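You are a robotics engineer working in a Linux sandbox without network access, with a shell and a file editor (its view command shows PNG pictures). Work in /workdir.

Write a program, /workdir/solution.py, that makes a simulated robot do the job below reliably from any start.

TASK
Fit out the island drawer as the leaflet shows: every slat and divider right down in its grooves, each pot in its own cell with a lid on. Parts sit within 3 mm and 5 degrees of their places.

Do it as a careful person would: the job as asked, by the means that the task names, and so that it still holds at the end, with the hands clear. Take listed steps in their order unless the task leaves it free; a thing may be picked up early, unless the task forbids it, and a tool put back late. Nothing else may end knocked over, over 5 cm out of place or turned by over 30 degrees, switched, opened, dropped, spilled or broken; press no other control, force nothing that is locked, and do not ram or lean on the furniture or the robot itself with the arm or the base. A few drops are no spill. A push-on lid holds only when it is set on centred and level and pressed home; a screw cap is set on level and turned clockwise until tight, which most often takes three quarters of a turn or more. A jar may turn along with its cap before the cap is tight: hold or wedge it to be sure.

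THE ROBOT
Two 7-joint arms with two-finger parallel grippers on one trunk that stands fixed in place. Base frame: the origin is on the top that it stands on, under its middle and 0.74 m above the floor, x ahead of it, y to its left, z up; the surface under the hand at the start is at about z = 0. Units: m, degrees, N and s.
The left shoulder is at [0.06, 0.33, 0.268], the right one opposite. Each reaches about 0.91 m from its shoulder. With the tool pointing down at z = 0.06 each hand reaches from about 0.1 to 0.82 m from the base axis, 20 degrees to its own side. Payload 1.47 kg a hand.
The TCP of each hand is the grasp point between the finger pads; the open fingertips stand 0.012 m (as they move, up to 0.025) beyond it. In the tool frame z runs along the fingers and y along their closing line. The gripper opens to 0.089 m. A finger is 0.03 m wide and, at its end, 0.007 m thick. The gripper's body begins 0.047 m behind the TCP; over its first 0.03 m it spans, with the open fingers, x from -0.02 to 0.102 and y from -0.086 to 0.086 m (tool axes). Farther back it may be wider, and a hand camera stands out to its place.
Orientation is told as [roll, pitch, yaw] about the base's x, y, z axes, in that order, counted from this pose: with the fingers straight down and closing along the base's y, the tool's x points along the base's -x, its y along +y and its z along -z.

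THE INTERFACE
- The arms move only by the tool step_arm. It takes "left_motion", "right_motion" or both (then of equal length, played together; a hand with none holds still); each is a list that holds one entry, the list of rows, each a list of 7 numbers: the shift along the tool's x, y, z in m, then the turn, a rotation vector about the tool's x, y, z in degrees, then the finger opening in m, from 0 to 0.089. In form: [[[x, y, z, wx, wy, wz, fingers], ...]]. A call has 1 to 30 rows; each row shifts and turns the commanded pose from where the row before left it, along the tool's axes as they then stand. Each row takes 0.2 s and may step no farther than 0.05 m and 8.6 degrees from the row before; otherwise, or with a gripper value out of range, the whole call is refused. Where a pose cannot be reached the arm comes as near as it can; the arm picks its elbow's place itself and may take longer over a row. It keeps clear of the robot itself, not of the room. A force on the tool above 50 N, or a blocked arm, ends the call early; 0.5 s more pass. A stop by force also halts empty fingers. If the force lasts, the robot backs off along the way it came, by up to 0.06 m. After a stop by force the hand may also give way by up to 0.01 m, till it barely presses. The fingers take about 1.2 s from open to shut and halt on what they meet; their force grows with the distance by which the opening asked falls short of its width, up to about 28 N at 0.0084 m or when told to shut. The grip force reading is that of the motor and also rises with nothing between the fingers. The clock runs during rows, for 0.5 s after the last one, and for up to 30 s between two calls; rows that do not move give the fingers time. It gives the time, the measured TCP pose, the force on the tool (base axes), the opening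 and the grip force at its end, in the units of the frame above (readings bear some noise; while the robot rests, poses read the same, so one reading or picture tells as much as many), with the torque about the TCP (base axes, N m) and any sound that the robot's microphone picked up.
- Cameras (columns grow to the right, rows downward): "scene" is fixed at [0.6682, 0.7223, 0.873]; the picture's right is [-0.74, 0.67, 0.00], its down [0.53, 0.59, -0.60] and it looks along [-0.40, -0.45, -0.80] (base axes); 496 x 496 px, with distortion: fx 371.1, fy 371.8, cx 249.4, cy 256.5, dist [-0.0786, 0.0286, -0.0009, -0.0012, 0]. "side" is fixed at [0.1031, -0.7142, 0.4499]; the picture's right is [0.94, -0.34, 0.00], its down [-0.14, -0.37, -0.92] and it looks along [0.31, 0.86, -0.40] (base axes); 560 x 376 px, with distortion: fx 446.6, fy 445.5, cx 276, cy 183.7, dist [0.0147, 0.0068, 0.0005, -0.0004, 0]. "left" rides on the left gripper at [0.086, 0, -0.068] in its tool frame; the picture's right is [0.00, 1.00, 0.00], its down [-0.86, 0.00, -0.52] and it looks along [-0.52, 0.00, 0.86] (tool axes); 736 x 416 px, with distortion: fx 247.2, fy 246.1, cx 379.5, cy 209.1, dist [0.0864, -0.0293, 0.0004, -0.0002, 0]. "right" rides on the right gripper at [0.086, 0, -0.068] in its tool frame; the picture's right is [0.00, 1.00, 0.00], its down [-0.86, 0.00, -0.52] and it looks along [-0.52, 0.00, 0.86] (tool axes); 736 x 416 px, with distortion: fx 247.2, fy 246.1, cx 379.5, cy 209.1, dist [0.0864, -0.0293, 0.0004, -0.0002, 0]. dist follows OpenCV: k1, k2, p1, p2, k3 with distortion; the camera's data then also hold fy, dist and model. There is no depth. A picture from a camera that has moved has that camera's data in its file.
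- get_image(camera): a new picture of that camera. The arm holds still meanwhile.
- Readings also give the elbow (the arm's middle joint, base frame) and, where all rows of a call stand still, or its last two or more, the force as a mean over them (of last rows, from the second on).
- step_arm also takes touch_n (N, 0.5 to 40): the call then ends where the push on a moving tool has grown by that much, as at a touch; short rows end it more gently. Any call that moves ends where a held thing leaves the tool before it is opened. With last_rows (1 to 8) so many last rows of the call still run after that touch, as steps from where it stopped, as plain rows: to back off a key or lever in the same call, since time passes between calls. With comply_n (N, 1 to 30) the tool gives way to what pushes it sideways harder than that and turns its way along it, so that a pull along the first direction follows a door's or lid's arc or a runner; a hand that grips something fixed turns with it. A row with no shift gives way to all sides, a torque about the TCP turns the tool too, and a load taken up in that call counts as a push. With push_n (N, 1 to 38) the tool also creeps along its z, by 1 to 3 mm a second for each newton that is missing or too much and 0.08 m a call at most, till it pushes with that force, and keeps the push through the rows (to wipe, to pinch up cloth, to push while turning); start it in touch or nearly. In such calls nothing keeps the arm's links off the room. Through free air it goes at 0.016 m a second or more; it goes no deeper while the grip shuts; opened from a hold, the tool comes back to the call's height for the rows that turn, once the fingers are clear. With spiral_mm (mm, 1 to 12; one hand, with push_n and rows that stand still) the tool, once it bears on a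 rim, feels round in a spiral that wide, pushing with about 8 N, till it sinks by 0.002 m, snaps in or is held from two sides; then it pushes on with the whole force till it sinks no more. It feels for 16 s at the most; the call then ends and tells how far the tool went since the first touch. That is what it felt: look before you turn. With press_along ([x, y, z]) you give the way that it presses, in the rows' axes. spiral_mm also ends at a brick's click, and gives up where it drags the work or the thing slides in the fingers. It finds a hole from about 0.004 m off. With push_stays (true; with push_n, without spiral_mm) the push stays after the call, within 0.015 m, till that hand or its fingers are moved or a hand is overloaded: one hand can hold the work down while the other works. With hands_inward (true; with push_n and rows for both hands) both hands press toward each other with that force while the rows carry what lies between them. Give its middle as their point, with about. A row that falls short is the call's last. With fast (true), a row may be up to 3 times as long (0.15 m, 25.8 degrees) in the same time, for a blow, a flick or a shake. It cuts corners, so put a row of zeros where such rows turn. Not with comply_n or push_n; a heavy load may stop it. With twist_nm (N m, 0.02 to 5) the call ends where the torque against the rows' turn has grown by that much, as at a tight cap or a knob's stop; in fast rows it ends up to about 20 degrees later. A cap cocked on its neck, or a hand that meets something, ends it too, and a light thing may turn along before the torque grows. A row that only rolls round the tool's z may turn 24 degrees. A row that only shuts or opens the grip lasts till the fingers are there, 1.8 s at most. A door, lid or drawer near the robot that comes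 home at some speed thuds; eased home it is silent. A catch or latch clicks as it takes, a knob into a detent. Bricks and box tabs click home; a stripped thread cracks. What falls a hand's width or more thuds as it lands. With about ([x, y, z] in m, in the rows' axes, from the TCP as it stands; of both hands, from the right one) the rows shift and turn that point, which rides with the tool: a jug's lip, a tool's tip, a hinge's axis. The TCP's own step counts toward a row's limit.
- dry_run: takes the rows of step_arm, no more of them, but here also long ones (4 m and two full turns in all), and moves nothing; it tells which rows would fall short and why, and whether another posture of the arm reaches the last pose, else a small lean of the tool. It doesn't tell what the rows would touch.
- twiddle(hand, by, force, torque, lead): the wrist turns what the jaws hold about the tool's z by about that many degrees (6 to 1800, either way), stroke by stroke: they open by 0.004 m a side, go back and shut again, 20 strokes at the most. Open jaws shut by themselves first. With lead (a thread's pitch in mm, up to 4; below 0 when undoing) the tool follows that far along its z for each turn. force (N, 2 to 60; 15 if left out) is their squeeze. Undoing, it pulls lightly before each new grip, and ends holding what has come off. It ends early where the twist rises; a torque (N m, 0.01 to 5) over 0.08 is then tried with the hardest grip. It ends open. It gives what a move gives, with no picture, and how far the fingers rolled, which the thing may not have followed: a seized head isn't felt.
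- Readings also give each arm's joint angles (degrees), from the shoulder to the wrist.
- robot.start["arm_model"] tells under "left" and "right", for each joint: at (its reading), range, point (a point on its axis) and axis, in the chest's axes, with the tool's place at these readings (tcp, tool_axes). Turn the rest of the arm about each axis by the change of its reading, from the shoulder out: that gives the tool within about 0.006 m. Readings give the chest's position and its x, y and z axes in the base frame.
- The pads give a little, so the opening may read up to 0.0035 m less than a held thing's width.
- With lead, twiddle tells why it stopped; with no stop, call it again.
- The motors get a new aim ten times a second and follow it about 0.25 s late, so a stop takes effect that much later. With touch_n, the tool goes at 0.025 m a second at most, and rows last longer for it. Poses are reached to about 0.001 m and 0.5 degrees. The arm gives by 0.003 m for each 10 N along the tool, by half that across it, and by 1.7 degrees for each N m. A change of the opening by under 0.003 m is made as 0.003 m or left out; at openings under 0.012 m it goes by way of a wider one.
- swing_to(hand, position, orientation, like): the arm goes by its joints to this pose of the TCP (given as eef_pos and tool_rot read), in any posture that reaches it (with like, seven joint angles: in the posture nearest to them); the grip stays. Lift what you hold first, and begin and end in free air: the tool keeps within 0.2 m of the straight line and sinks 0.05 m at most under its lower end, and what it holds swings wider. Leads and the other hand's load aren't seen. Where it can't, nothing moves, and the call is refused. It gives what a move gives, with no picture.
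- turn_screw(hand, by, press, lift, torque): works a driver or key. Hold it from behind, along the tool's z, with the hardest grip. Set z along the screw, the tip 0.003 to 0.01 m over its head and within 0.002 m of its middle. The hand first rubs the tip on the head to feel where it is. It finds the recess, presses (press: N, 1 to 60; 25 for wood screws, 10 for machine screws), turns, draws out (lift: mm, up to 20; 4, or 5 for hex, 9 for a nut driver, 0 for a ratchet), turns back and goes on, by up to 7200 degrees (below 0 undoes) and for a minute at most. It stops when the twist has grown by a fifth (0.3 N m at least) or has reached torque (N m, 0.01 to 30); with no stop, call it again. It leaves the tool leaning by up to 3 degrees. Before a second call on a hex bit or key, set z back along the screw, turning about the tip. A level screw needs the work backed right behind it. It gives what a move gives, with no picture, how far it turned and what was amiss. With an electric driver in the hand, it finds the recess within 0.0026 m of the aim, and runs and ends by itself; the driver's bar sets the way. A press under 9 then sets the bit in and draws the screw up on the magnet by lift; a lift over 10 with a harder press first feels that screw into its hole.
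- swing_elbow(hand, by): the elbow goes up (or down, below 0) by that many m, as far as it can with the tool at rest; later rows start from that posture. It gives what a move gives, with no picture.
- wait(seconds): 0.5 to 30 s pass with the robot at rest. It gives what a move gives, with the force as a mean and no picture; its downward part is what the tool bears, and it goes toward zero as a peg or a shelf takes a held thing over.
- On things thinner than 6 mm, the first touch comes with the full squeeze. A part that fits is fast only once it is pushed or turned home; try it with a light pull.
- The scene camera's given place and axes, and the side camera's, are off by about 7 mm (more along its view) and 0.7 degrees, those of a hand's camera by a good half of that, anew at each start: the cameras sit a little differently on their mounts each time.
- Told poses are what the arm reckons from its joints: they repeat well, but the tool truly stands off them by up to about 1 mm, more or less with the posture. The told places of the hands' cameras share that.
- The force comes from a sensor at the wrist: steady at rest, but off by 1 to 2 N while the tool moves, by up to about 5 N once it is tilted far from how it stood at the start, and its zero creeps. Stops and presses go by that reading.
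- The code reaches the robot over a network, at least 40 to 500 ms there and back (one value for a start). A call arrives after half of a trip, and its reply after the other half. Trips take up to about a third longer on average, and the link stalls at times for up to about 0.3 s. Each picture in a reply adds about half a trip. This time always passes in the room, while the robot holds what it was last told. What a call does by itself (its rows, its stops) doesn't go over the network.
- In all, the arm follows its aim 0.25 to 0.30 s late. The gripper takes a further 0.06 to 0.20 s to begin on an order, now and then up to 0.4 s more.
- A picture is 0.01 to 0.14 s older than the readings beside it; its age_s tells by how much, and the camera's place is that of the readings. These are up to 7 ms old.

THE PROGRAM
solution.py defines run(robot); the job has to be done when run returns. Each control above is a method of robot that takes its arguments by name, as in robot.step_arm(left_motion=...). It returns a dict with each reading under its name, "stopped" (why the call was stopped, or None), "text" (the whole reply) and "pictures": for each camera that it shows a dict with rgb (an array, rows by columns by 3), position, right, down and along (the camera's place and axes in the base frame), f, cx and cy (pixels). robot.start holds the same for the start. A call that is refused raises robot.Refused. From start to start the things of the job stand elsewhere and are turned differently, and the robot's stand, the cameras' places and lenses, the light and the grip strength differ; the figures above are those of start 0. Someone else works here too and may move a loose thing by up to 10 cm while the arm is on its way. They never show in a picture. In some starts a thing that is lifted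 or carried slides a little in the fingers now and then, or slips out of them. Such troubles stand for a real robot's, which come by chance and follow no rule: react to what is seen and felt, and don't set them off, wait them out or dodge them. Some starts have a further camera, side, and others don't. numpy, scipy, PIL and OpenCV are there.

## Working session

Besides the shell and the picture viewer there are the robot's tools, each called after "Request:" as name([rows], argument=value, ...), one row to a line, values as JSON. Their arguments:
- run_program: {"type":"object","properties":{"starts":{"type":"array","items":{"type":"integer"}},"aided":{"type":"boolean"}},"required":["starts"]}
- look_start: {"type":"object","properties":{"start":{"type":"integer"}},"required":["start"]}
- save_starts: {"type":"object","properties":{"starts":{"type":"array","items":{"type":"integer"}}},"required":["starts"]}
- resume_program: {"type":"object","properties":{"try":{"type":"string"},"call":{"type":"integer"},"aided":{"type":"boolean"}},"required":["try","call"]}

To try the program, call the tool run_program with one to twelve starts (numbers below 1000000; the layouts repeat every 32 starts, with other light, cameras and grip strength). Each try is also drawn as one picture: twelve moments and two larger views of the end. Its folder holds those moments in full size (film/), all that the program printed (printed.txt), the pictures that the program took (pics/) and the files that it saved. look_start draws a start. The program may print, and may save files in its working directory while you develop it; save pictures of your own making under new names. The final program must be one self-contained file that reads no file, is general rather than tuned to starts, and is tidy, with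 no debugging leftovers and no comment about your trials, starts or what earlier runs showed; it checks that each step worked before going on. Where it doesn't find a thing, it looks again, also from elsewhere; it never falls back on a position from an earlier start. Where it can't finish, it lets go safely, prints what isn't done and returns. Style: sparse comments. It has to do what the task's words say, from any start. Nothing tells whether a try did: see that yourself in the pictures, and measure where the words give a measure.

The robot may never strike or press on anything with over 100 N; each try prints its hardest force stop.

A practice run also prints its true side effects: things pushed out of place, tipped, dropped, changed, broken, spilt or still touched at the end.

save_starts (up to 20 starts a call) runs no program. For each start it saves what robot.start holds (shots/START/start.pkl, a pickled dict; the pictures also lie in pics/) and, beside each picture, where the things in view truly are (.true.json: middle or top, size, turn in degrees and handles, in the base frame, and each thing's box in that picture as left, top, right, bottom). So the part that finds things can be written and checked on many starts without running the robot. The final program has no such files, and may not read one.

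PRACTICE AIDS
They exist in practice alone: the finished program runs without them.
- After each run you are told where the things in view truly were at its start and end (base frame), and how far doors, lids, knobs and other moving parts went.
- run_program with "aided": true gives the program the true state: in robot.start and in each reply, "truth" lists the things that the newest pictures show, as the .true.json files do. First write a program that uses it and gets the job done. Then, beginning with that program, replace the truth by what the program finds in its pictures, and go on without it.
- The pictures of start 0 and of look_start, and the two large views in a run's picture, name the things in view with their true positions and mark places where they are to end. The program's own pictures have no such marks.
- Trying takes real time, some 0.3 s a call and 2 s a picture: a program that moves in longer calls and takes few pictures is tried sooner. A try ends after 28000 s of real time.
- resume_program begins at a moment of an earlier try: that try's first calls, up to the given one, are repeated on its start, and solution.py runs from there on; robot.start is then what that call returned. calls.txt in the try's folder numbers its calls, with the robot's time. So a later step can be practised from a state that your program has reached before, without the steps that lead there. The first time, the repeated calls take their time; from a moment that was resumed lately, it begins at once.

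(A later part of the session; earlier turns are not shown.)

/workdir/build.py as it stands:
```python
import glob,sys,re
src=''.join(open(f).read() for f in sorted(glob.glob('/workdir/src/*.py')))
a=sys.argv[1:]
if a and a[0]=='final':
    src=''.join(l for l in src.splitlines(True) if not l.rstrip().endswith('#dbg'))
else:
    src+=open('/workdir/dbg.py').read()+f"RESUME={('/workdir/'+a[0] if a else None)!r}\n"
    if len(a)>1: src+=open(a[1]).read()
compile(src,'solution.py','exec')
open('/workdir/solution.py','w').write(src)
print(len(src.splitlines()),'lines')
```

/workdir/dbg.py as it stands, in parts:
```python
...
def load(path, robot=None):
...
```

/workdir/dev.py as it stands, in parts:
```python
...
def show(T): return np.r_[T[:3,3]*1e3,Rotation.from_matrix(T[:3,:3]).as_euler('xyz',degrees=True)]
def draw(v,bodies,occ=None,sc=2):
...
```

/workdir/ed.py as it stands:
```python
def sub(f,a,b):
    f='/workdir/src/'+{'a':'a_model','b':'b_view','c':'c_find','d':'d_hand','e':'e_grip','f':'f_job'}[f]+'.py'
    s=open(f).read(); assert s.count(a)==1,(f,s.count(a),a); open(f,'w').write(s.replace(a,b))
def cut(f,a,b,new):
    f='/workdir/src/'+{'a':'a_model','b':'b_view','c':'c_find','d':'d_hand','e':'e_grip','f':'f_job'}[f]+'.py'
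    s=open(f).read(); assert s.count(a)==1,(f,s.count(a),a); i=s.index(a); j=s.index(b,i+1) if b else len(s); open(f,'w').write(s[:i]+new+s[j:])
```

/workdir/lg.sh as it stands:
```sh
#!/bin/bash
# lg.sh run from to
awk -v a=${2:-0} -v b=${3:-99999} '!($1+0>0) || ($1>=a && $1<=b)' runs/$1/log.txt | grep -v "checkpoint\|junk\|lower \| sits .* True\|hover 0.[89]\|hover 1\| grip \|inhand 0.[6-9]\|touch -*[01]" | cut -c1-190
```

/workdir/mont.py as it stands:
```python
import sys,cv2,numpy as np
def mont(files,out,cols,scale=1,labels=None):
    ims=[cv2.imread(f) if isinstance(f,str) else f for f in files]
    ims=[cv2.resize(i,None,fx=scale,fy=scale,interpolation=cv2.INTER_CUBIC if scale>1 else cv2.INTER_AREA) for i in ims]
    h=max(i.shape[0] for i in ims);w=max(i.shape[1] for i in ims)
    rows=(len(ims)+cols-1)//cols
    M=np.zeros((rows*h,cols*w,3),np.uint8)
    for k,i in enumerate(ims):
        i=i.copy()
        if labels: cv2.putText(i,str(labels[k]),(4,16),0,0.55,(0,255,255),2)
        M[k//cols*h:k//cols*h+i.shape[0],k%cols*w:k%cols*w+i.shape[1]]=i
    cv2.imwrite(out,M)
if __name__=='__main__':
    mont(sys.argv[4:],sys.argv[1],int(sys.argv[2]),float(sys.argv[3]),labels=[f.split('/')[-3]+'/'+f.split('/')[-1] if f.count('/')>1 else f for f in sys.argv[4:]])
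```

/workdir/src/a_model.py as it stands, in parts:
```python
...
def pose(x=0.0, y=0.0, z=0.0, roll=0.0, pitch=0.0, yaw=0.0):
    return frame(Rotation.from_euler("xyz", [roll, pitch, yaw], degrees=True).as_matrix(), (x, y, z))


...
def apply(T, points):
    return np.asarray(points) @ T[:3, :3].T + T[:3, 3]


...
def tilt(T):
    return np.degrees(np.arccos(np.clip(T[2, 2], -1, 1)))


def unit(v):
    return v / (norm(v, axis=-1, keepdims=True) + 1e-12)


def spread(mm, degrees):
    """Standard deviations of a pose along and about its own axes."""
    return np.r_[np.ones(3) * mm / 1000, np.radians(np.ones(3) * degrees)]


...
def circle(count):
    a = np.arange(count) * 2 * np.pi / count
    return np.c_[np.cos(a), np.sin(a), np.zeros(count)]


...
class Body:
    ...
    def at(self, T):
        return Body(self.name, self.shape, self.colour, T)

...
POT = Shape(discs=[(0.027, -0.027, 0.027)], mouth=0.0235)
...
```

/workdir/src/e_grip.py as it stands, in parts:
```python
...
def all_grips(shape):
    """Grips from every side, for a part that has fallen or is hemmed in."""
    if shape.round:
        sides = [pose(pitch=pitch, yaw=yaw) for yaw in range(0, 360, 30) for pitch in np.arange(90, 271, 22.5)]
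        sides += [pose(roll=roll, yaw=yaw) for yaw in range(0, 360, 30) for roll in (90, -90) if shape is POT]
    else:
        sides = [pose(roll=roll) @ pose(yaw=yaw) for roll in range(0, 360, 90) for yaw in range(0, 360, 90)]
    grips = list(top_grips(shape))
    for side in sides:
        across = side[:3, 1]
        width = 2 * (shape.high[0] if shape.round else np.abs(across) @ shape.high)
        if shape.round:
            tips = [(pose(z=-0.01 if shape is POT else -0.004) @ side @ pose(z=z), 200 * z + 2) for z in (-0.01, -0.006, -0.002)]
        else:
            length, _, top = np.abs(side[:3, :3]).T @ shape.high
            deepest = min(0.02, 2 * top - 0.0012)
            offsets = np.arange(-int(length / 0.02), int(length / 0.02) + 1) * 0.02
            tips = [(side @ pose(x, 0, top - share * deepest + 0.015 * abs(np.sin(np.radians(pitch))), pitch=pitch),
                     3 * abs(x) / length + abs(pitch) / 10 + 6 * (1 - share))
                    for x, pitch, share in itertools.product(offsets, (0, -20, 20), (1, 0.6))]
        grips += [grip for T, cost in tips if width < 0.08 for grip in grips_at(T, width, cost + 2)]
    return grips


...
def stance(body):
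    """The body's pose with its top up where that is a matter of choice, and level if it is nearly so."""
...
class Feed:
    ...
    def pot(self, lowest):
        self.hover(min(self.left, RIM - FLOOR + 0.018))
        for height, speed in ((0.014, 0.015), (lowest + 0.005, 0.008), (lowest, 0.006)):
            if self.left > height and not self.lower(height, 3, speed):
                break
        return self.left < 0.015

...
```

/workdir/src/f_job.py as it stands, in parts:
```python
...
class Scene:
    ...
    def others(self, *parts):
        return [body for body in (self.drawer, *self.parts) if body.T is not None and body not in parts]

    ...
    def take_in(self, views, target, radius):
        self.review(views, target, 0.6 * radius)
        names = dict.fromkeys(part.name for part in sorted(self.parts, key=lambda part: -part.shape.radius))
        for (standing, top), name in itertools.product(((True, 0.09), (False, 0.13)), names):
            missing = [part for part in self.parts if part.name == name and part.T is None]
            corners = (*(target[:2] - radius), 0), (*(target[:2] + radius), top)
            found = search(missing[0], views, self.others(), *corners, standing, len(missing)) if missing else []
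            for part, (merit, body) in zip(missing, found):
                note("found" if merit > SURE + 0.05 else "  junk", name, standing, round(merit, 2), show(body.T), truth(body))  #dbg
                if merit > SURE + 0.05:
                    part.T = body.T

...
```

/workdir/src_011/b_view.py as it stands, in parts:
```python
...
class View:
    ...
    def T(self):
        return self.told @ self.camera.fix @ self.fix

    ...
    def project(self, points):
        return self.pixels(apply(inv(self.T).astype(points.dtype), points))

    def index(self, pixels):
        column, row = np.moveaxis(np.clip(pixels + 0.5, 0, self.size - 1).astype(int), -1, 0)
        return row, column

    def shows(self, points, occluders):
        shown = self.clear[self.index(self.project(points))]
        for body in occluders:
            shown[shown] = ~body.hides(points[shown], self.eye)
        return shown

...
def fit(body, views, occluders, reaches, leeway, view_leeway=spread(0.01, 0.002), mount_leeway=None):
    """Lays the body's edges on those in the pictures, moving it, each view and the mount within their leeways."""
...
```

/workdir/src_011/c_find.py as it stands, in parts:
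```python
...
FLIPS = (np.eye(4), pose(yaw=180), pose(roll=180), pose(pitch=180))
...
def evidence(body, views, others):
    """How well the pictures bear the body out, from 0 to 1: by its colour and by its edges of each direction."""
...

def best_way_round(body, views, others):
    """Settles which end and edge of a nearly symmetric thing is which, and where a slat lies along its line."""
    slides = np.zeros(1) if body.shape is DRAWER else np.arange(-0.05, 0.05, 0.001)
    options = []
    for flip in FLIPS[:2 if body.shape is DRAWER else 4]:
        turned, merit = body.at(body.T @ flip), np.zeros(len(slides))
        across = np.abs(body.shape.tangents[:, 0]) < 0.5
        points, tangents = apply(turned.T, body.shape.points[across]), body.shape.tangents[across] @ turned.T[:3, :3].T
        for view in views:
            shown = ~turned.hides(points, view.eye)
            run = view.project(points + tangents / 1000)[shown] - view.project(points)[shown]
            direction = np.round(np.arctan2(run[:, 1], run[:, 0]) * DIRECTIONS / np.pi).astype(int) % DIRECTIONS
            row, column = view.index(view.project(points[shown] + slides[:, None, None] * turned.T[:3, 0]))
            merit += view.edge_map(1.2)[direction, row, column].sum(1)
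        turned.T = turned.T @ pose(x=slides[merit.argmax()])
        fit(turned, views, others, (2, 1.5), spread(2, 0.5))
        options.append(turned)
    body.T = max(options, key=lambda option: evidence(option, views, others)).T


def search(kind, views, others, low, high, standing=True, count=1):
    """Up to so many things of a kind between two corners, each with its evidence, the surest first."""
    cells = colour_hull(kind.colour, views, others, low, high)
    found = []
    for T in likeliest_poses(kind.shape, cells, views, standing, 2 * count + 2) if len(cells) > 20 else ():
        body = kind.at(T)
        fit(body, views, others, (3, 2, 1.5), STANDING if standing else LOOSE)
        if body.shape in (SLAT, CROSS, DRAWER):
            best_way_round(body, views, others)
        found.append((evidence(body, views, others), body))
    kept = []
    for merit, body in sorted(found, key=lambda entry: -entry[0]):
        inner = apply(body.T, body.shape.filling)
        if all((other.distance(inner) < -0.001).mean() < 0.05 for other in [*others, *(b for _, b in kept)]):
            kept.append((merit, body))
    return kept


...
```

```bash
cd /workdir && sed -n 271,530p src/f_job.py; cat x3.py; cat dev.py
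```

```text
            track(part, views, others, leeway)
            merit = evidence(part, views[-1:], others)
            note(" hover", round(merit, 2), show(inv(origin) @ part.T), truth(part))  #dbg
            if merit < SURE - 0.1:
                keep("moved", views=views, job=self, part=part)  #dbg
                raise Setback("it isn't where it was")
        hand.set_fingers(grip.width + 2 * grip.room)
        tool = part.T @ grip.T
        above = tool @ pose(z=-0.045)
        self.botched.append(tool)
        if not hand.move(above, tool, touch_n=4, speed=0.025) and apart(hand.T, tool) > 0.003:
            hand.move(above, speed=0.05)
            raise Setback("the fingers met something")
        hand.set_fingers(0)
        off = to_twist(inv(tool) @ hand.T)
        note(" grip", hand.gap, off[:3] * 1e3)  #dbg
        if not -0.0035 < hand.gap - grip.width < 0.002:
            hand.set_fingers(max(hand.gap, grip.width) + 2 * grip.room)
            hand.move(above, speed=0.05)
            raise Setback("the fingers missed it")
        self.botched.pop()
        hand.load, hand.grip = part, grip._replace(T=grip.T @ pose(off[0], 0, off[2]))

    def carry(self, hand, goal):
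        """Brings the load over the goal, no higher than it takes to clear everything."""
        part, start, end = hand.load, hand.aim, goal @ hand.grip.T
        hanging = max(T[2, 3] - apply(T @ inv(hand.grip.T), part.shape.corners)[:, 2].min() for T in (start, end))
        tallest = max(apply(body.T, body.shape.points)[:, 2].max() for body in self.others(part))
        height = max(tallest + hanging + 0.028, start[2, 3], end[2, 3])
        stops = start, end = raised(start, height), raised(end, height)
        hand.go(start, speed=0.05)
        if part.shape in (SLAT, CROSS):
            outward = [(T[:3, 3] - hand.chain.shoulder) * (1, 1, 0) for T in stops]
            stops = [shifted(T, np.clip(norm(v), 0.28, 0.38) * unit(v) - v) for T, v in zip(stops, outward)]
        hand.go(stops[0], *hand.route(*stops, 10), end)

    def release(self, hand, back=0.04):
        hand.load.T, hand.load = hand.T @ inv(hand.grip.T), None
        hand.set_fingers(hand.grip.width + 0.008)
        hand.move(hand.aim @ pose(z=-back), speed=0.05)

    def perch(self, hand, shape, goal):
        """The pose of a bar standing on a wall or slat that runs its way, beside its goal."""
        T = inv(self.drawer.T) @ goal
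        if shape is SLAT:
            T[1, 3] = (INSIDE[1] + WALL / 2) * (1 if T[1, 3] > -0.01 and hand.side == "left" else -1)
        elif not shape.round:
            T[:2, 3] = (CROSS_X, 0.85 * T[1, 3]) if shape is DIVIDER else (INSIDE[0] + WALL / 2, 0)
        T[2, 3] = (SLAT_TOP if shape is DIVIDER else RIM) - shape.low[2]
        return self.drawer.T @ T

    def square_up(self, hand, goal):
        """Stands the held bar on its perch, which levels it and tells how low it hangs."""
        perch = self.perch(hand, hand.load.shape, goal)
        self.carry(hand, perch)
        if hand.move(shifted(perch @ hand.grip.T, -0.015 * Z), speed=0.014, touch_n=7):
            raise Setback("it found nothing to stand on")
        hand.rest()
        held = hand.T @ inv(hand.grip.T)
        note(" touch", round((perch - held)[2, 3] * 1e3, 1), hand.wrench)  #dbg
        hand.grip = hand.grip._replace(T=inv(pose(*held[:2, 3], perch[2, 3], yaw=heading(held))) @ hand.T)
        end = shifted(goal @ hand.grip.T, (RIM - FLOOR + 0.02) * Z)
        hand.go(raised(hand.aim, end[2, 3]), end, speed=0.08)

    def measure_load(self, hand):
        """The tool's pose in the frame of its load, from a picture that also shows the drawer."""
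        part, view = hand.load, hand.look()
        part.T = view.tool @ inv(hand.grip.T)
        self.anchor([view])
        part.T = view.tool @ inv(hand.grip.T)
        expected = part.T  #dbg
        others, depth = self.others(part), 0.3 if part.shape is DIVIDER else 3
        if part.shape.round:
            merit = track(part, [view], others, spread((0.5, 0.5, 3), 0.3), np.outer((-0.003, -0.006, -0.009), Z))
        else:
            leeway, gripped = spread((1, 0.5, depth), (0.2, 0.1, 0.3)), part.T
            merit = track(part, [view], others, leeway, (0.0015 * Z, -0.0015 * Z))
            slid = part.at(gripped)
            if track(slid, [view], others, leeway, np.outer(np.arange(-0.012, 0.013, 0.002), part.T[:3, 0])) > merit + 0.15:
                part.T = slid.T
        note(" inhand", round(merit, 2), show(inv(expected) @ part.T), truth(part), hand.gap)  #dbg
        keep("inhand", view=view, job=self, part=part, grip=hand.grip.T)  #dbg
        if part.shape is DIVIDER:
            part.T = shifted(part.T, 0.0008 * hand.T[:3, 0])  # the one end in view looks short
        if not part.shape.round:
            part.T[2, 3] = (hand.T @ inv(hand.grip.T))[2, 3]
        return inv(part.T) @ hand.T

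    def put_in(self, hand, goal):
        part = hand.load
        off = apply(part.T, part.shape.corners) - apply(goal, part.shape.corners)
        entered = np.abs(off[:, :2]).max() < 0.01 and off[:, 2].max() < (0.005 if part.shape is LID else 0.035)
        for attempt in range(3):
            if entered and not attempt:
                hand.go(shifted(hand.aim, 0.003 * Z))
            elif part.shape.round:
                self.carry(hand, goal)
            else:
                self.square_up(hand, goal)
            feed = Feed(hand, goal, self.measure_load(hand))
            if part.shape is POT:
                done = feed.pot(self.shortfall(shifted(goal @ feed.hold, -0.003 * Z), hand.grip, part) - 0.003)
            else:
                done = feed.lid() if part.shape is LID else feed.bar()
            if done:
                hand.grip = hand.grip._replace(T=feed.hold)
                return self.release(hand)
        raise Setback("it won't go in")

    def set_aside(self, hand):
        """Sets the load down on bare bench, upright if the grip allows, or failing that on what is under it."""
        part, grip = hand.load, hand.grip
        attitude = np.eye(4) if from_top(grip) else frame((DOWN @ inv(grip.T))[:3, :3])
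        spot = next((T for T in self.free_spots(part, attitude) if hand.stretch(T[:3, 3]) < 0.62
                     and self.unseen(T @ grip.T) < 0.03 and hand.reaches(T @ grip.T, raised(T @ grip.T, 0.25))), None)
        note("ASIDE", spot is not None and show(spot))  #dbg
        if spot is not None:
            with suppress(Setback):
                self.carry(hand, spot)
        if hand.load:
            hand.move(shifted(hand.aim, -hand.aim[2, 3] * Z), speed=0.014, touch_n=4)
            self.release(hand)

    def meetings(self, giver, grip):
        """Poses in front of the chest in which the giver can offer a part with its top toward the other hand."""
        outward = np.sign(giver.chain.shoulder[1])
        for lean, spin in itertools.product((45, 60, 75, 90), range(0, 360, 45)):
            T = frame((pose(roll=-outward * lean) @ pose(yaw=spin) @ DOWN @ inv(grip.T))[:3, :3], MEETING)
            offered = -outward * T[1, 2] > 0.4 and abs(T[0, 2]) < 0.4 and tilt(T) < lean + 10
            if offered and giver.reaches(T @ grip.T, T @ grip.T @ pose(z=-0.1)):
                yield T

    def stand_up(self, parts):
        """Stands one of the parts on bare bench, by way of the other hand if it can't be taken by its top."""
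        for part in parts:
            part.T = stance(part)
            for giver, _, grip, _ in itertools.islice(self.plans({part: part.T}, [], all_grips(part.shape), self.hands), 40):
                if from_top(grip):
                    note("RESTAGE", part.name, giver.side, show(part.T), show(grip.T @ DOWN))  #dbg
                    self.clear_for(giver)
                    self.take(giver, part, grip)
                    return self.set_aside(giver)
                taker = next(hand for hand in self.hands if hand is not giver)
                for T in self.meetings(giver, grip):
                    holder = [gripper(T @ grip.T, grip.width + 0.008)]
                    for onward in self.plans({part: T}, [], top_grips(part.shape), [taker], holder):
                        note("HANDOVER", part.name, giver.side, show(part.T), show(part.T @ grip.T @ DOWN), grip.width, show(T), show(onward.grip.T @ DOWN))  #dbg
                        self.clear_for(giver)
                        self.take(giver, part, grip)
                        self.carry(giver, T)
                        part.T = giver.T @ inv(giver.grip.T)
                        self.take(taker, part, onward.grip, holder)
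                        self.release(giver, 0.1)
                        self.clear_for(taker)
                        return self.set_aside(taker)
        self.handled = parts[0]
        raise Setback("the fingers can't get at it")

    def goal(self, place):
        """Where to put a part: a lid goes nearly over its pot's middle."""
        T = self.drawer.T @ place.T
        for pot in self.seated.values():
            off = (pot.T - T)[:3, 3] * (1, 1, 0)
            if place.shape is LID and pot.shape is POT and norm(off) < 0.01:
                T = shifted(T, 0.7 * off)
        return T

    def install(self, place):
        """Puts a part into the place, or makes one ready. What lies astray on the drawer comes first."""
        wanted = [part for part in self.loose() if part.name == place.name]
        self.hunt(wanted)
        known = self.others(self.drawer, *self.seated.values())
        parts = [part for part in known if self.over_drawer(apply(part.T, part.shape.points), -0.003).any()]
        parts = parts or [part for part in known if part in wanted]
        if not parts:
            raise Setback("none is to be seen")
        stands = {part: stance(part) for part in parts if part in wanted}
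        goals = [self.goal(place) @ turn for turn in likenesses(place.shape)]
        for hand, part, grip, goal in self.plans(stands, goals, top_grips(place.shape), self.hands):
            note("==", self.layout.index(place), place.name, hand.side, show(part.T), show(grip.T @ DOWN), grip.room, round(heading(goal)))  #dbg
            part.T = stands[part]
            self.clear_for(hand)
            self.take(hand, part, grip)
            self.put_in(hand, goal)
            return self.confirm(hand, part, place)
        self.stand_up(parts)
        self.find_again()

    def let_go(self):
        for hand in self.hands:
            with suppress(Setback):
                if hand.load:
                    with suppress(Setback):
                        self.clear_for(hand)
                    self.set_aside(hand)

    def find_again(self):
        part, self.handled = self.handled, None
        if part in self.loose() and part.T is not None:
            spot, part.T = part.T[:3, 3], None
            self.survey(spot, 0.28)

    def recover(self):
        """Frees the hands and takes stock anew, from other sides than before."""
        at_drawer = any(self.over_drawer(hand.T[:3, 3], 0.05) for hand in self.hands)
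        self.turn += 40
        self.let_go()
        self.find_again()
        if at_drawer:
            for spot in LOOKOUTS[:3]:
                self.survey(spot)
            self.inspect()

    def do(self):
        if self.drawer.T is None:  #dbg
            self.prepare()  #dbg
        tries = Counter()
        while self.vacant() or not self.inspect():
            place = self.vacant()[0]
            tries[place] += 1
            if tries[place] > TRIES:
                return
            checkpoint(self, self.layout.index(place))  #dbg
            try:
                self.install(place)
            except Setback as reason:
                print(f"{place.name}: {reason}")
                note("SETBACK", reason, *[show(hand.T) for hand in self.hands if apart(hand.T, hand.berth) > 0.02], self.handled and truth(self.handled))  #dbg
                with suppress(Setback):
                    self.recover()

    def prepare(self):
        self.find_drawer()
        for hand in self.hands:
            self.calibrate(hand)
        self.hunt(self.parts)

    def finish(self):
        self.let_go()
        for hand in self.hands:
            with suppress(Setback):
                hand.travel(hand.berth)
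        missing = Counter(place.name for place in self.vacant())
        print("Not done: " + ", ".join(f"{count} x {name}" for name, count in missing.items()) if missing else "The drawer is fitted out.")


def run(robot):
    job = Job(robot)
    try:
        job.prepare()
        job.do()
    except Setback as reason:
        print(f"Stopped: {reason}")
    finally:
        job.finish()
DROPS.update({0: (0.3, 0.25, 0.16, 30, 0), 1: (0.33, 0.75, 0.12, 30, 0), 4: (0.4, 0.72, 0.12, 25, 0), 9: (0.45, 0.72, 0.12, 0, 50), 13: (0.45, 0.72, 0.16, 0, 70)})
import glob,pickle,time,sys
import numpy as np
np.set_printoptions(suppress=True,precision=2,linewidth=170)
for f in sorted(glob.glob('/workdir/src/*.py')): exec(compile(open(f).read(),f,'exec'))
exec(compile(open('/workdir/dbg.py').read(),'dbg.py','exec'))
def note(*a): print(*map(fmt,a))
from mont import mont
def dataset(s):
    d=pickle.load(open(f'runs/006_start{s}/views.pkl','rb'));cams={k:Camera() for k in('left','right')}
    V=[View(p,cams[p['side']],p['gap']) for p in d['views']]
    parts=[]
    for t in d['truth']:
        n=t['name'];sh,col={'cross':(CROSS,'oak'),'grooved':(SLAT,'oak'),'walnut':(DIVIDER,'walnut'),'oak':(LID,'oak')}.get(n.split()[0],(POT,n.split()[0]))
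        parts.append(Body(n,sh,col,pose(*t['centre'],yaw=t['yaw'])))
    dr=Body('drawer',DRAWER,'pale',pose(parts[4].T[0,3]+.11,.25,0))
    return V,cams,parts,dr
def show(T): return np.r_[T[:3,3]*1e3,Rotation.from_matrix(T[:3,:3]).as_euler('xyz',degrees=True)]
def draw(v,bodies,occ=None,sc=2):
    im=cv2.resize(np.clip(v.image,0,255).astype(np.uint8)[:,:,::-1],None,fx=sc,fy=sc,interpolation=cv2.INTER_CUBIC)
    im[cv2.resize((~v.clear).astype(np.uint8),None,fx=sc,fy=sc)>0,0]=90
    for b in bodies:
        if b.T is None: continue
        P,_,n,off,c=v.match(b,[o for o in (bodies if occ is None else occ) if o is not b and o.T is not None],2)
        for q,o,k in zip(v.project(apply(b.T,P)),off,c):
            cv2.circle(im,tuple(np.round(((q+.5)*sc-.5)*16).astype(int).tolist()),8,(0,255,0) if abs(o)<1 and k>.3 else (0,0,255),-1,cv2.LINE_AA,4)
    return im
S=[2,3,8,9,16,22,23,24,25,31]
def calibrated(s):
    V,cams,parts,dr=dataset(s)
    for side,vs in(('left',V[8:13]),('right',V[13:])):
        d=dr.at(dr.T.copy())
        fit(d,vs,[],(8,5,3,2,1.5,1.5),spread((10,10,.5),(.05,.05,2)),spread(.1,.02),spread(4,.5))
        cams[side].calibrated=True
        fl=apply(d.T,lattice((-.08,-.1,FLOOR),(.08,.1,FLOOR),.01))
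        cams[side].gain*=175/np.mean([np.median(v.image[v.index(v.project(fl[v.shows(fl,[])]))],axis=0) for v in vs],0)
    for v in V: v.develop()
    return V,cams,parts,dr
def err(b,parts):
    c=[p for p in parts if p.shape is b.shape and p.colour==b.colour]
    t=min(c,key=lambda p:norm(p.T[:3,3]-b.T[:3,3]));e=show(inv(t.T)@b.T)
    if b.shape.round: e[5]=0
    if b.shape is DIVIDER: e[5]=(e[5]+90)%180-90
    return e
import json
def pic(path,cam=None,gap=0.089):
    p=json.load(open(path+'.json'));p['rgb']=cv2.imread(path+'.png')[:,:,::-1]
    return View(p,cam or Camera(),gap)
def runviews(d,job,side,a,b):
    cam=[h.camera for h in job.hands if h.side==side][0]
    return [pic(f[:-5],cam) for f in sorted(glob.glob(f'{d}/pics/*_{side}.json'),key=lambda f:int(f.split('/')[-1].split('_')[0]))[a:b]]
def cp(d,tag): return load(sorted(glob.glob(f'runs/{d}/k*_{tag}.pkl'))[0])
```

```bash
cd /workdir && ./lg.sh 014_start11 540 2000 | cut -c1-170 | head -90; ls runs/014_start11 | grep survey | tr '\n' ' '; nproc; df -h . | tail -1
```

```text
559 ASIDE [323.4 -176.1 20.0 0 0 0]
581 found divider True 0.91 [322.2 -177.6 19.8 0.15 -0.31 0.43] true[-0.2 1.5 0.2]
581 == 8 divider right [322.2 -177.6 19.8 0.15 -0.31 0.43] [0 0 26.2 0 0 0] 0.007 90
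584  hover 0.77 [-2.34 0.21 0.03 -0 -0 0.24] true[2.2 1.4 0.2]
616 == 9 blue pot left [407.1 -127.9 26.6 0.22 -0.67 -0] [0 0 36.4 0 0 -150.0] 0.007 0
624  hover 0.73 [-0.52 0.05 -0.17 -0.01 0 -0] true[0.4 0.9 0.5]
632 SOUND ['heard: thud']
632 TEST DROP 9 [473.6 734.1 133.1 30.8 -41.6 -12.0]
632 SETBACK test drop [449.1 720.1 157.3 180.0 -50.0 29.9] true[-66.6 -861.1 -106.1]
645 found blue pot False 0.86 [547.2 760.1 26.4 104.3 88.4 -54.2] true[-1.2 -0.1 0.6] tilt90
645 HANDOVER blue pot left [547.2 760.1 26.4 180.0 89.6 21.5] [556.4 763.7 38.9 -0.4 -0 111.5] 0.054 [370.0 0 240.0 0 45.0 -90.0] [0 0 36.4 0 0 0]
654 SETBACK the fingers met something [553.9 762.8 81.8 -177.1 -0.1 -69.0] true[-1.9 -1 1.7] tilt90
668 found blue pot False 0.91 [540.5 779.0 24.3 -93.2 81.1 108.1] true[-1.5 -0 2.7] tilt90
668 HANDOVER blue pot left [540.5 779.0 24.3 180.0 89.5 21.3] [549.7 782.6 36.8 0.5 0 -68.7] 0.054 [370.0 0 240.0 0 30.0 -90.0] [0 0 36.4 0 0 15.0]
677 SETBACK the fingers met something [548.9 781.8 83.1 177.6 -0.1 112.7] true[-2.3 -0.2 1.7] tilt90
691 found blue pot False 0.81 [542.0 779.2 24.4 -103.2 76.8 98.2] true[-2 -0.2 2.6] tilt90
691 HANDOVER blue pot left [542.0 779.2 24.4 180.0 87.0 21.0] [550.7 782.5 37.4 -2.97 0 111.0] 0.054 [370.0 0 240.0 0 45.0 -90.0] [0 0 36.4 0 0 15.0]
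700 SETBACK the fingers met something [547.5 781.9 84.2 -176.0 0.1 -70.3] true[-1.9 -0.8 1.2] tilt90
714 found blue pot False 0.87 [542.3 779.1 24.7 -76.4 86.0 125.1] true[-1.3 0.9 2.3] tilt91
714 HANDOVER blue pot left [542.3 779.1 24.7 0 89.1 -158.4] [551.8 782.9 37.0 0 -0.93 -158.4] 0.054 [370.0 0 240.0 0 45.0 -90.0] [0 0 36.4 0 0 15.0]
720  hover 0.78 [1.29 -0.33 1.35 0.26 -1.42 -0.01] true[0.1 1.1 3.5] tilt91
729  hover 0.69 [-2.26 0.31 -4.84 0.74 0.72 0] true[0.6 -1.8 3.5] tilt134
732  hover 0.69 [-2.16 0.57 -3.84 0.99 0.55 0] true[0.3 -1.1 2.9] tilt134
738 ASIDE [348.2 -201.0 27.0 0 0 180.0]
760 found blue pot False 0.73 [349.5 -202.0 23.0 -179.7 0.21 -177.9] true[-0.5 2 4] tilt180
760 HANDOVER blue pot right [349.5 -202.0 23.0 -180.0 0.41 123.5] [349.4 -201.9 45.4 -0.2 0.35 93.5] 0.054 [370.0 0 240.0 -90.0 -30.0 0] [0 0 36.4 0 0 -45.0]
784 ASIDE [546.4 471.4 27.0 0 0 0]
807 found blue pot True 0.96 [546.2 471.7 26.1 -0.09 0.07 5.48] true[-0.2 0.3 0.9]
807 == 9 blue pot left [546.2 471.7 26.1 -0.09 0.07 5.48] [0 0 36.4 0 0 -75.0] 0.007 0
834 == 10 white pot left [306.0 6.69 26.0 0.5 0.04 0] [0 0 36.4 0 0 -150.0] 0.007 0
861 == 11 red pot left [390.0 -25.8 26.3 0.78 -0.25 -0] [0 0 36.4 0 0 120.0] 0.007 -90
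888 == 12 yellow pot left [300.3 -85.7 26.4 0.65 -0.05 -0] [0 0 36.4 0 0 165.0] 0.007 0
891  hover 0.67 [0.06 0.69 -0.08 -0 0.01 -0] true[-0.4 0 0.7]
915 == 13 lid left [486.9 0.29 13.0 -0.73 -0.3 0] [0 0 25.8 0 0 -60.0] 0.007 0
929 SOUND ['heard: thud']
929 TEST DROP 13 [437.5 741.9 178.0 67.0 27.9 18.8]
929 SETBACK test drop [449.7 720.7 187.4 179.9 -69.8 120.2] true[48.5 -739.9 -165.0]
942 found lid True 0.89 [392.6 831.1 12.1 -0.08 -0.11 2.89] true[-0.6 0.8 0.9]
942 == 13 lid left [392.6 831.1 12.1 -0.08 -0.11 2.89] [0 0 25.8 0 0 135.0] 0.007 0
948  hover 0.78 [0.02 0.31 -0.12 0 -0 0] true[-0.6 0.5 1]
968 == 14 lid left [295.6 -275.9 13.2 0.06 -0.2 -0] [0 0 25.8 0 0 -90.0] 0.007 0
974  hover 0.79 [-0.7 1.15 -0.25 -0 -0 -0] true[0 0.8 0]
995 == 15 lid right [554.6 -107.1 13.0 0.23 -1 -0] [0 0 25.8 0 0 -30.0] 0.007 0
1003  hover 0.78 [0.56 -0.6 0.12 0 -0.01 -0] true[-83.1 -154.3 -0.1]
1023 == 16 lid right [472.4 -263.4 13.5 -0.3 -0.19 0] [0 0 25.8 0 0 -15.0] 0.007 0
1029  hover 0.77 [-0.56 -0.07 -0.27 0 -0 -0] true[0.1 1.5 -0.2]
1064 END clock 1966 real 1849 cpu 79
k0096_survey.pkl k0108_survey.pkl k0121_survey.pkl k0134_survey.pkl k0206_survey.pkl k0328_survey.pkl k0397_survey.pkl k0581_survey.pkl k0645_survey.pkl k0668_survey.pkl k0691_survey.pkl k0714_survey.pkl k0760_survey.pkl k0807_survey.pkl k0942_survey.pkl 2
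/dev/vda        252G  2.9G   79G   4% /
```

```bash
cd /workdir && cat mont.py && cat > t18.py <<'E'
from dev import *
ims=[]
for k in ('0645','0714','0760'):
    d=load(f'runs/014_start11/k{k}_survey.pkl');job=d['job'];views=d['views'];t=d['target']
    part=[p for p in job.parts if p.name=='blue pot'][0]
    r=.24
    f=search(part,views,job.others(part),(*(t[:2]-r),0),(*(t[:2]+r),.13),False,1)
    m,b=f[0];print(k,round(m,2),show(stance(b)))
    c=b.at(b.T@FLIPS[2]);fit(c,views,[],(2,1.5),spread(2,2));print('   flip',round(evidence(c,views,[]),2),show(stance(c)))
    row=[]
    for v in views:
        im=draw(v,[],sc=5);q=(v.project(b.T[:3,3][None])[0]*5).astype(int)
        im=np.pad(im,((150,150),(150,150),(0,0)))
        row.append(im[q[1]:q[1]+300,q[0]:q[0]+300] if 0 else np.pad(im,((50,50),(50,50),(0,0)))[q[1]:q[1]+400,q[0]:q[0]+400])
    ims.append(np.hstack(row))
cv2.imwrite('tmp/a.png',np.vstack(ims))
E
python3 t18.py
```

```text
import sys,cv2,numpy as np
def mont(files,out,cols,scale=1,labels=None):
    ims=[cv2.imread(f) if isinstance(f,str) else f for f in files]
    ims=[cv2.resize(i,None,fx=scale,fy=scale,interpolation=cv2.INTER_CUBIC if scale>1 else cv2.INTER_AREA) for i in ims]
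    h=max(i.shape[0] for i in ims);w=max(i.shape[1] for i in ims)
    rows=(len(ims)+cols-1)//cols
    M=np.zeros((rows*h,cols*w,3),np.uint8)
    for k,i in enumerate(ims):
        i=i.copy()
        if labels: cv2.putText(i,str(labels[k]),(4,16),0,0.55,(0,255,255),2)
        M[k//cols*h:k//cols*h+i.shape[0],k%cols*w:k%cols*w+i.shape[1]]=i
    cv2.imwrite(out,M)
if __name__=='__main__':
    mont(sys.argv[4:],sys.argv[1],int(sys.argv[2]),float(sys.argv[3]),labels=[f.split('/')[-3]+'/'+f.split('/')[-1] if f.count('/')>1 else f for f in sys.argv[4:]])
0645 0.86 [ 547.26  760.12   26.35 -180.     89.46   21.47]
   flip 0.9 [547.72 760.29  25.79   0.    88.11  21.43]
0714 0.87 [ 542.26  779.16   24.81   -0.     89.05 -158.48]
   flip 0.84 [ 542.19  779.17   25.13  180.     89.1  -158.5 ]
0760 0.74 [ 349.51 -201.91   23.18  180.      0.32   94.32]
   flip 0.57 [ 349.59 -201.88   22.78    0.      0.      0.  ]
```

View /workdir/tmp/a.png

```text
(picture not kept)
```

```bash
cd /workdir && cat > e1.py <<'E'
from ed import *
sub('e','''        sides += [pose(roll=roll, yaw=yaw) for yaw in range(0, 360, 30) for roll in (90, -90) if shape is POT]
''','''        sides += [pose(roll=roll, yaw=yaw) for yaw in range(0, 360, 30) for roll in (90, -90) if shape is POT]
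''')
sub('e','''            tips = [(pose(z=-0.01 if shape is POT else -0.004) @ side @ pose(z=z), 200 * z + 2) for z in (-0.01, -0.006, -0.002)]
''','''            endwise = abs(across[2])
            middle = pose(z=(-0.01 if shape is POT else -0.004) * (1 - endwise))
            tips = [(middle @ side @ pose(z=z), 200 * z + 2 + 3 * endwise) for z in (-0.01, -0.006, -0.002)]
''')
sub('c','''def search(kind''','''def mouth_at_dark_end(pot, views, others):
    """Turns a lying pot end for end if its bottom looks more like a hollow than its mouth does."""
    shades = []
    for end in (1, -1):
        points, ratios = apply(pot.T, 0.008 * circle(8) + end * 0.0272 * Z), [0.5]
        for view in views:
            shown = view.shows(points, [pot, *others]) & (end * unit(view.eye - points) @ pot.T[:3, 2] > 0.15)
            face, flank = (view.image[view.index(view.project(p))].sum(1) for p in (points[shown], apply(pot.T, POT.filling)))
            ratios += list(face / np.median(flank))
        shades.append(np.median(ratios))
    if shades[0] > shades[1]:
        pot.T = pot.T @ FLIPS[2]


def search(kind''')
sub('c','''            best_way_round(body, views, others)
        found''','''            best_way_round(body, views, others)
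        elif body.shape is POT and 50 < tilt(body.T) < 130:
            mouth_at_dark_end(body, views, others)
        found''')
sub('f','((True, 0.09), (False, 0.13))','((True, 0.1), (False, 0.13))')
E
python3 e1.py && sed -i 's/    if shades\[0\] > shades\[1\]:/    note("  shades", np.array(shades))  #dbg\n&/' src/c_find.py && python3 t18.py && python3 build.py
```

```text
  shades [0.79 0.5]
0645 0.87 [547.26 760.12  26.35   0.    89.46  21.47]
   flip 0.86 [ 547.23  760.12   26.39 -180.     89.5    21.49]
  shades [0.9 0.24]
  shades [0.21 0.9]
0714 0.84 [ 542.26  779.16   24.81  180.     89.05 -158.48]
   flip 0.87 [ 542.25  779.16   24.84   -0.     89.01 -158.48]
0760 0.74 [ 349.51 -201.91   23.18  180.      0.32   94.32]
   flip 0.57 [ 349.59 -201.88   22.78    0.      0.      0.  ]
1613 lines
```

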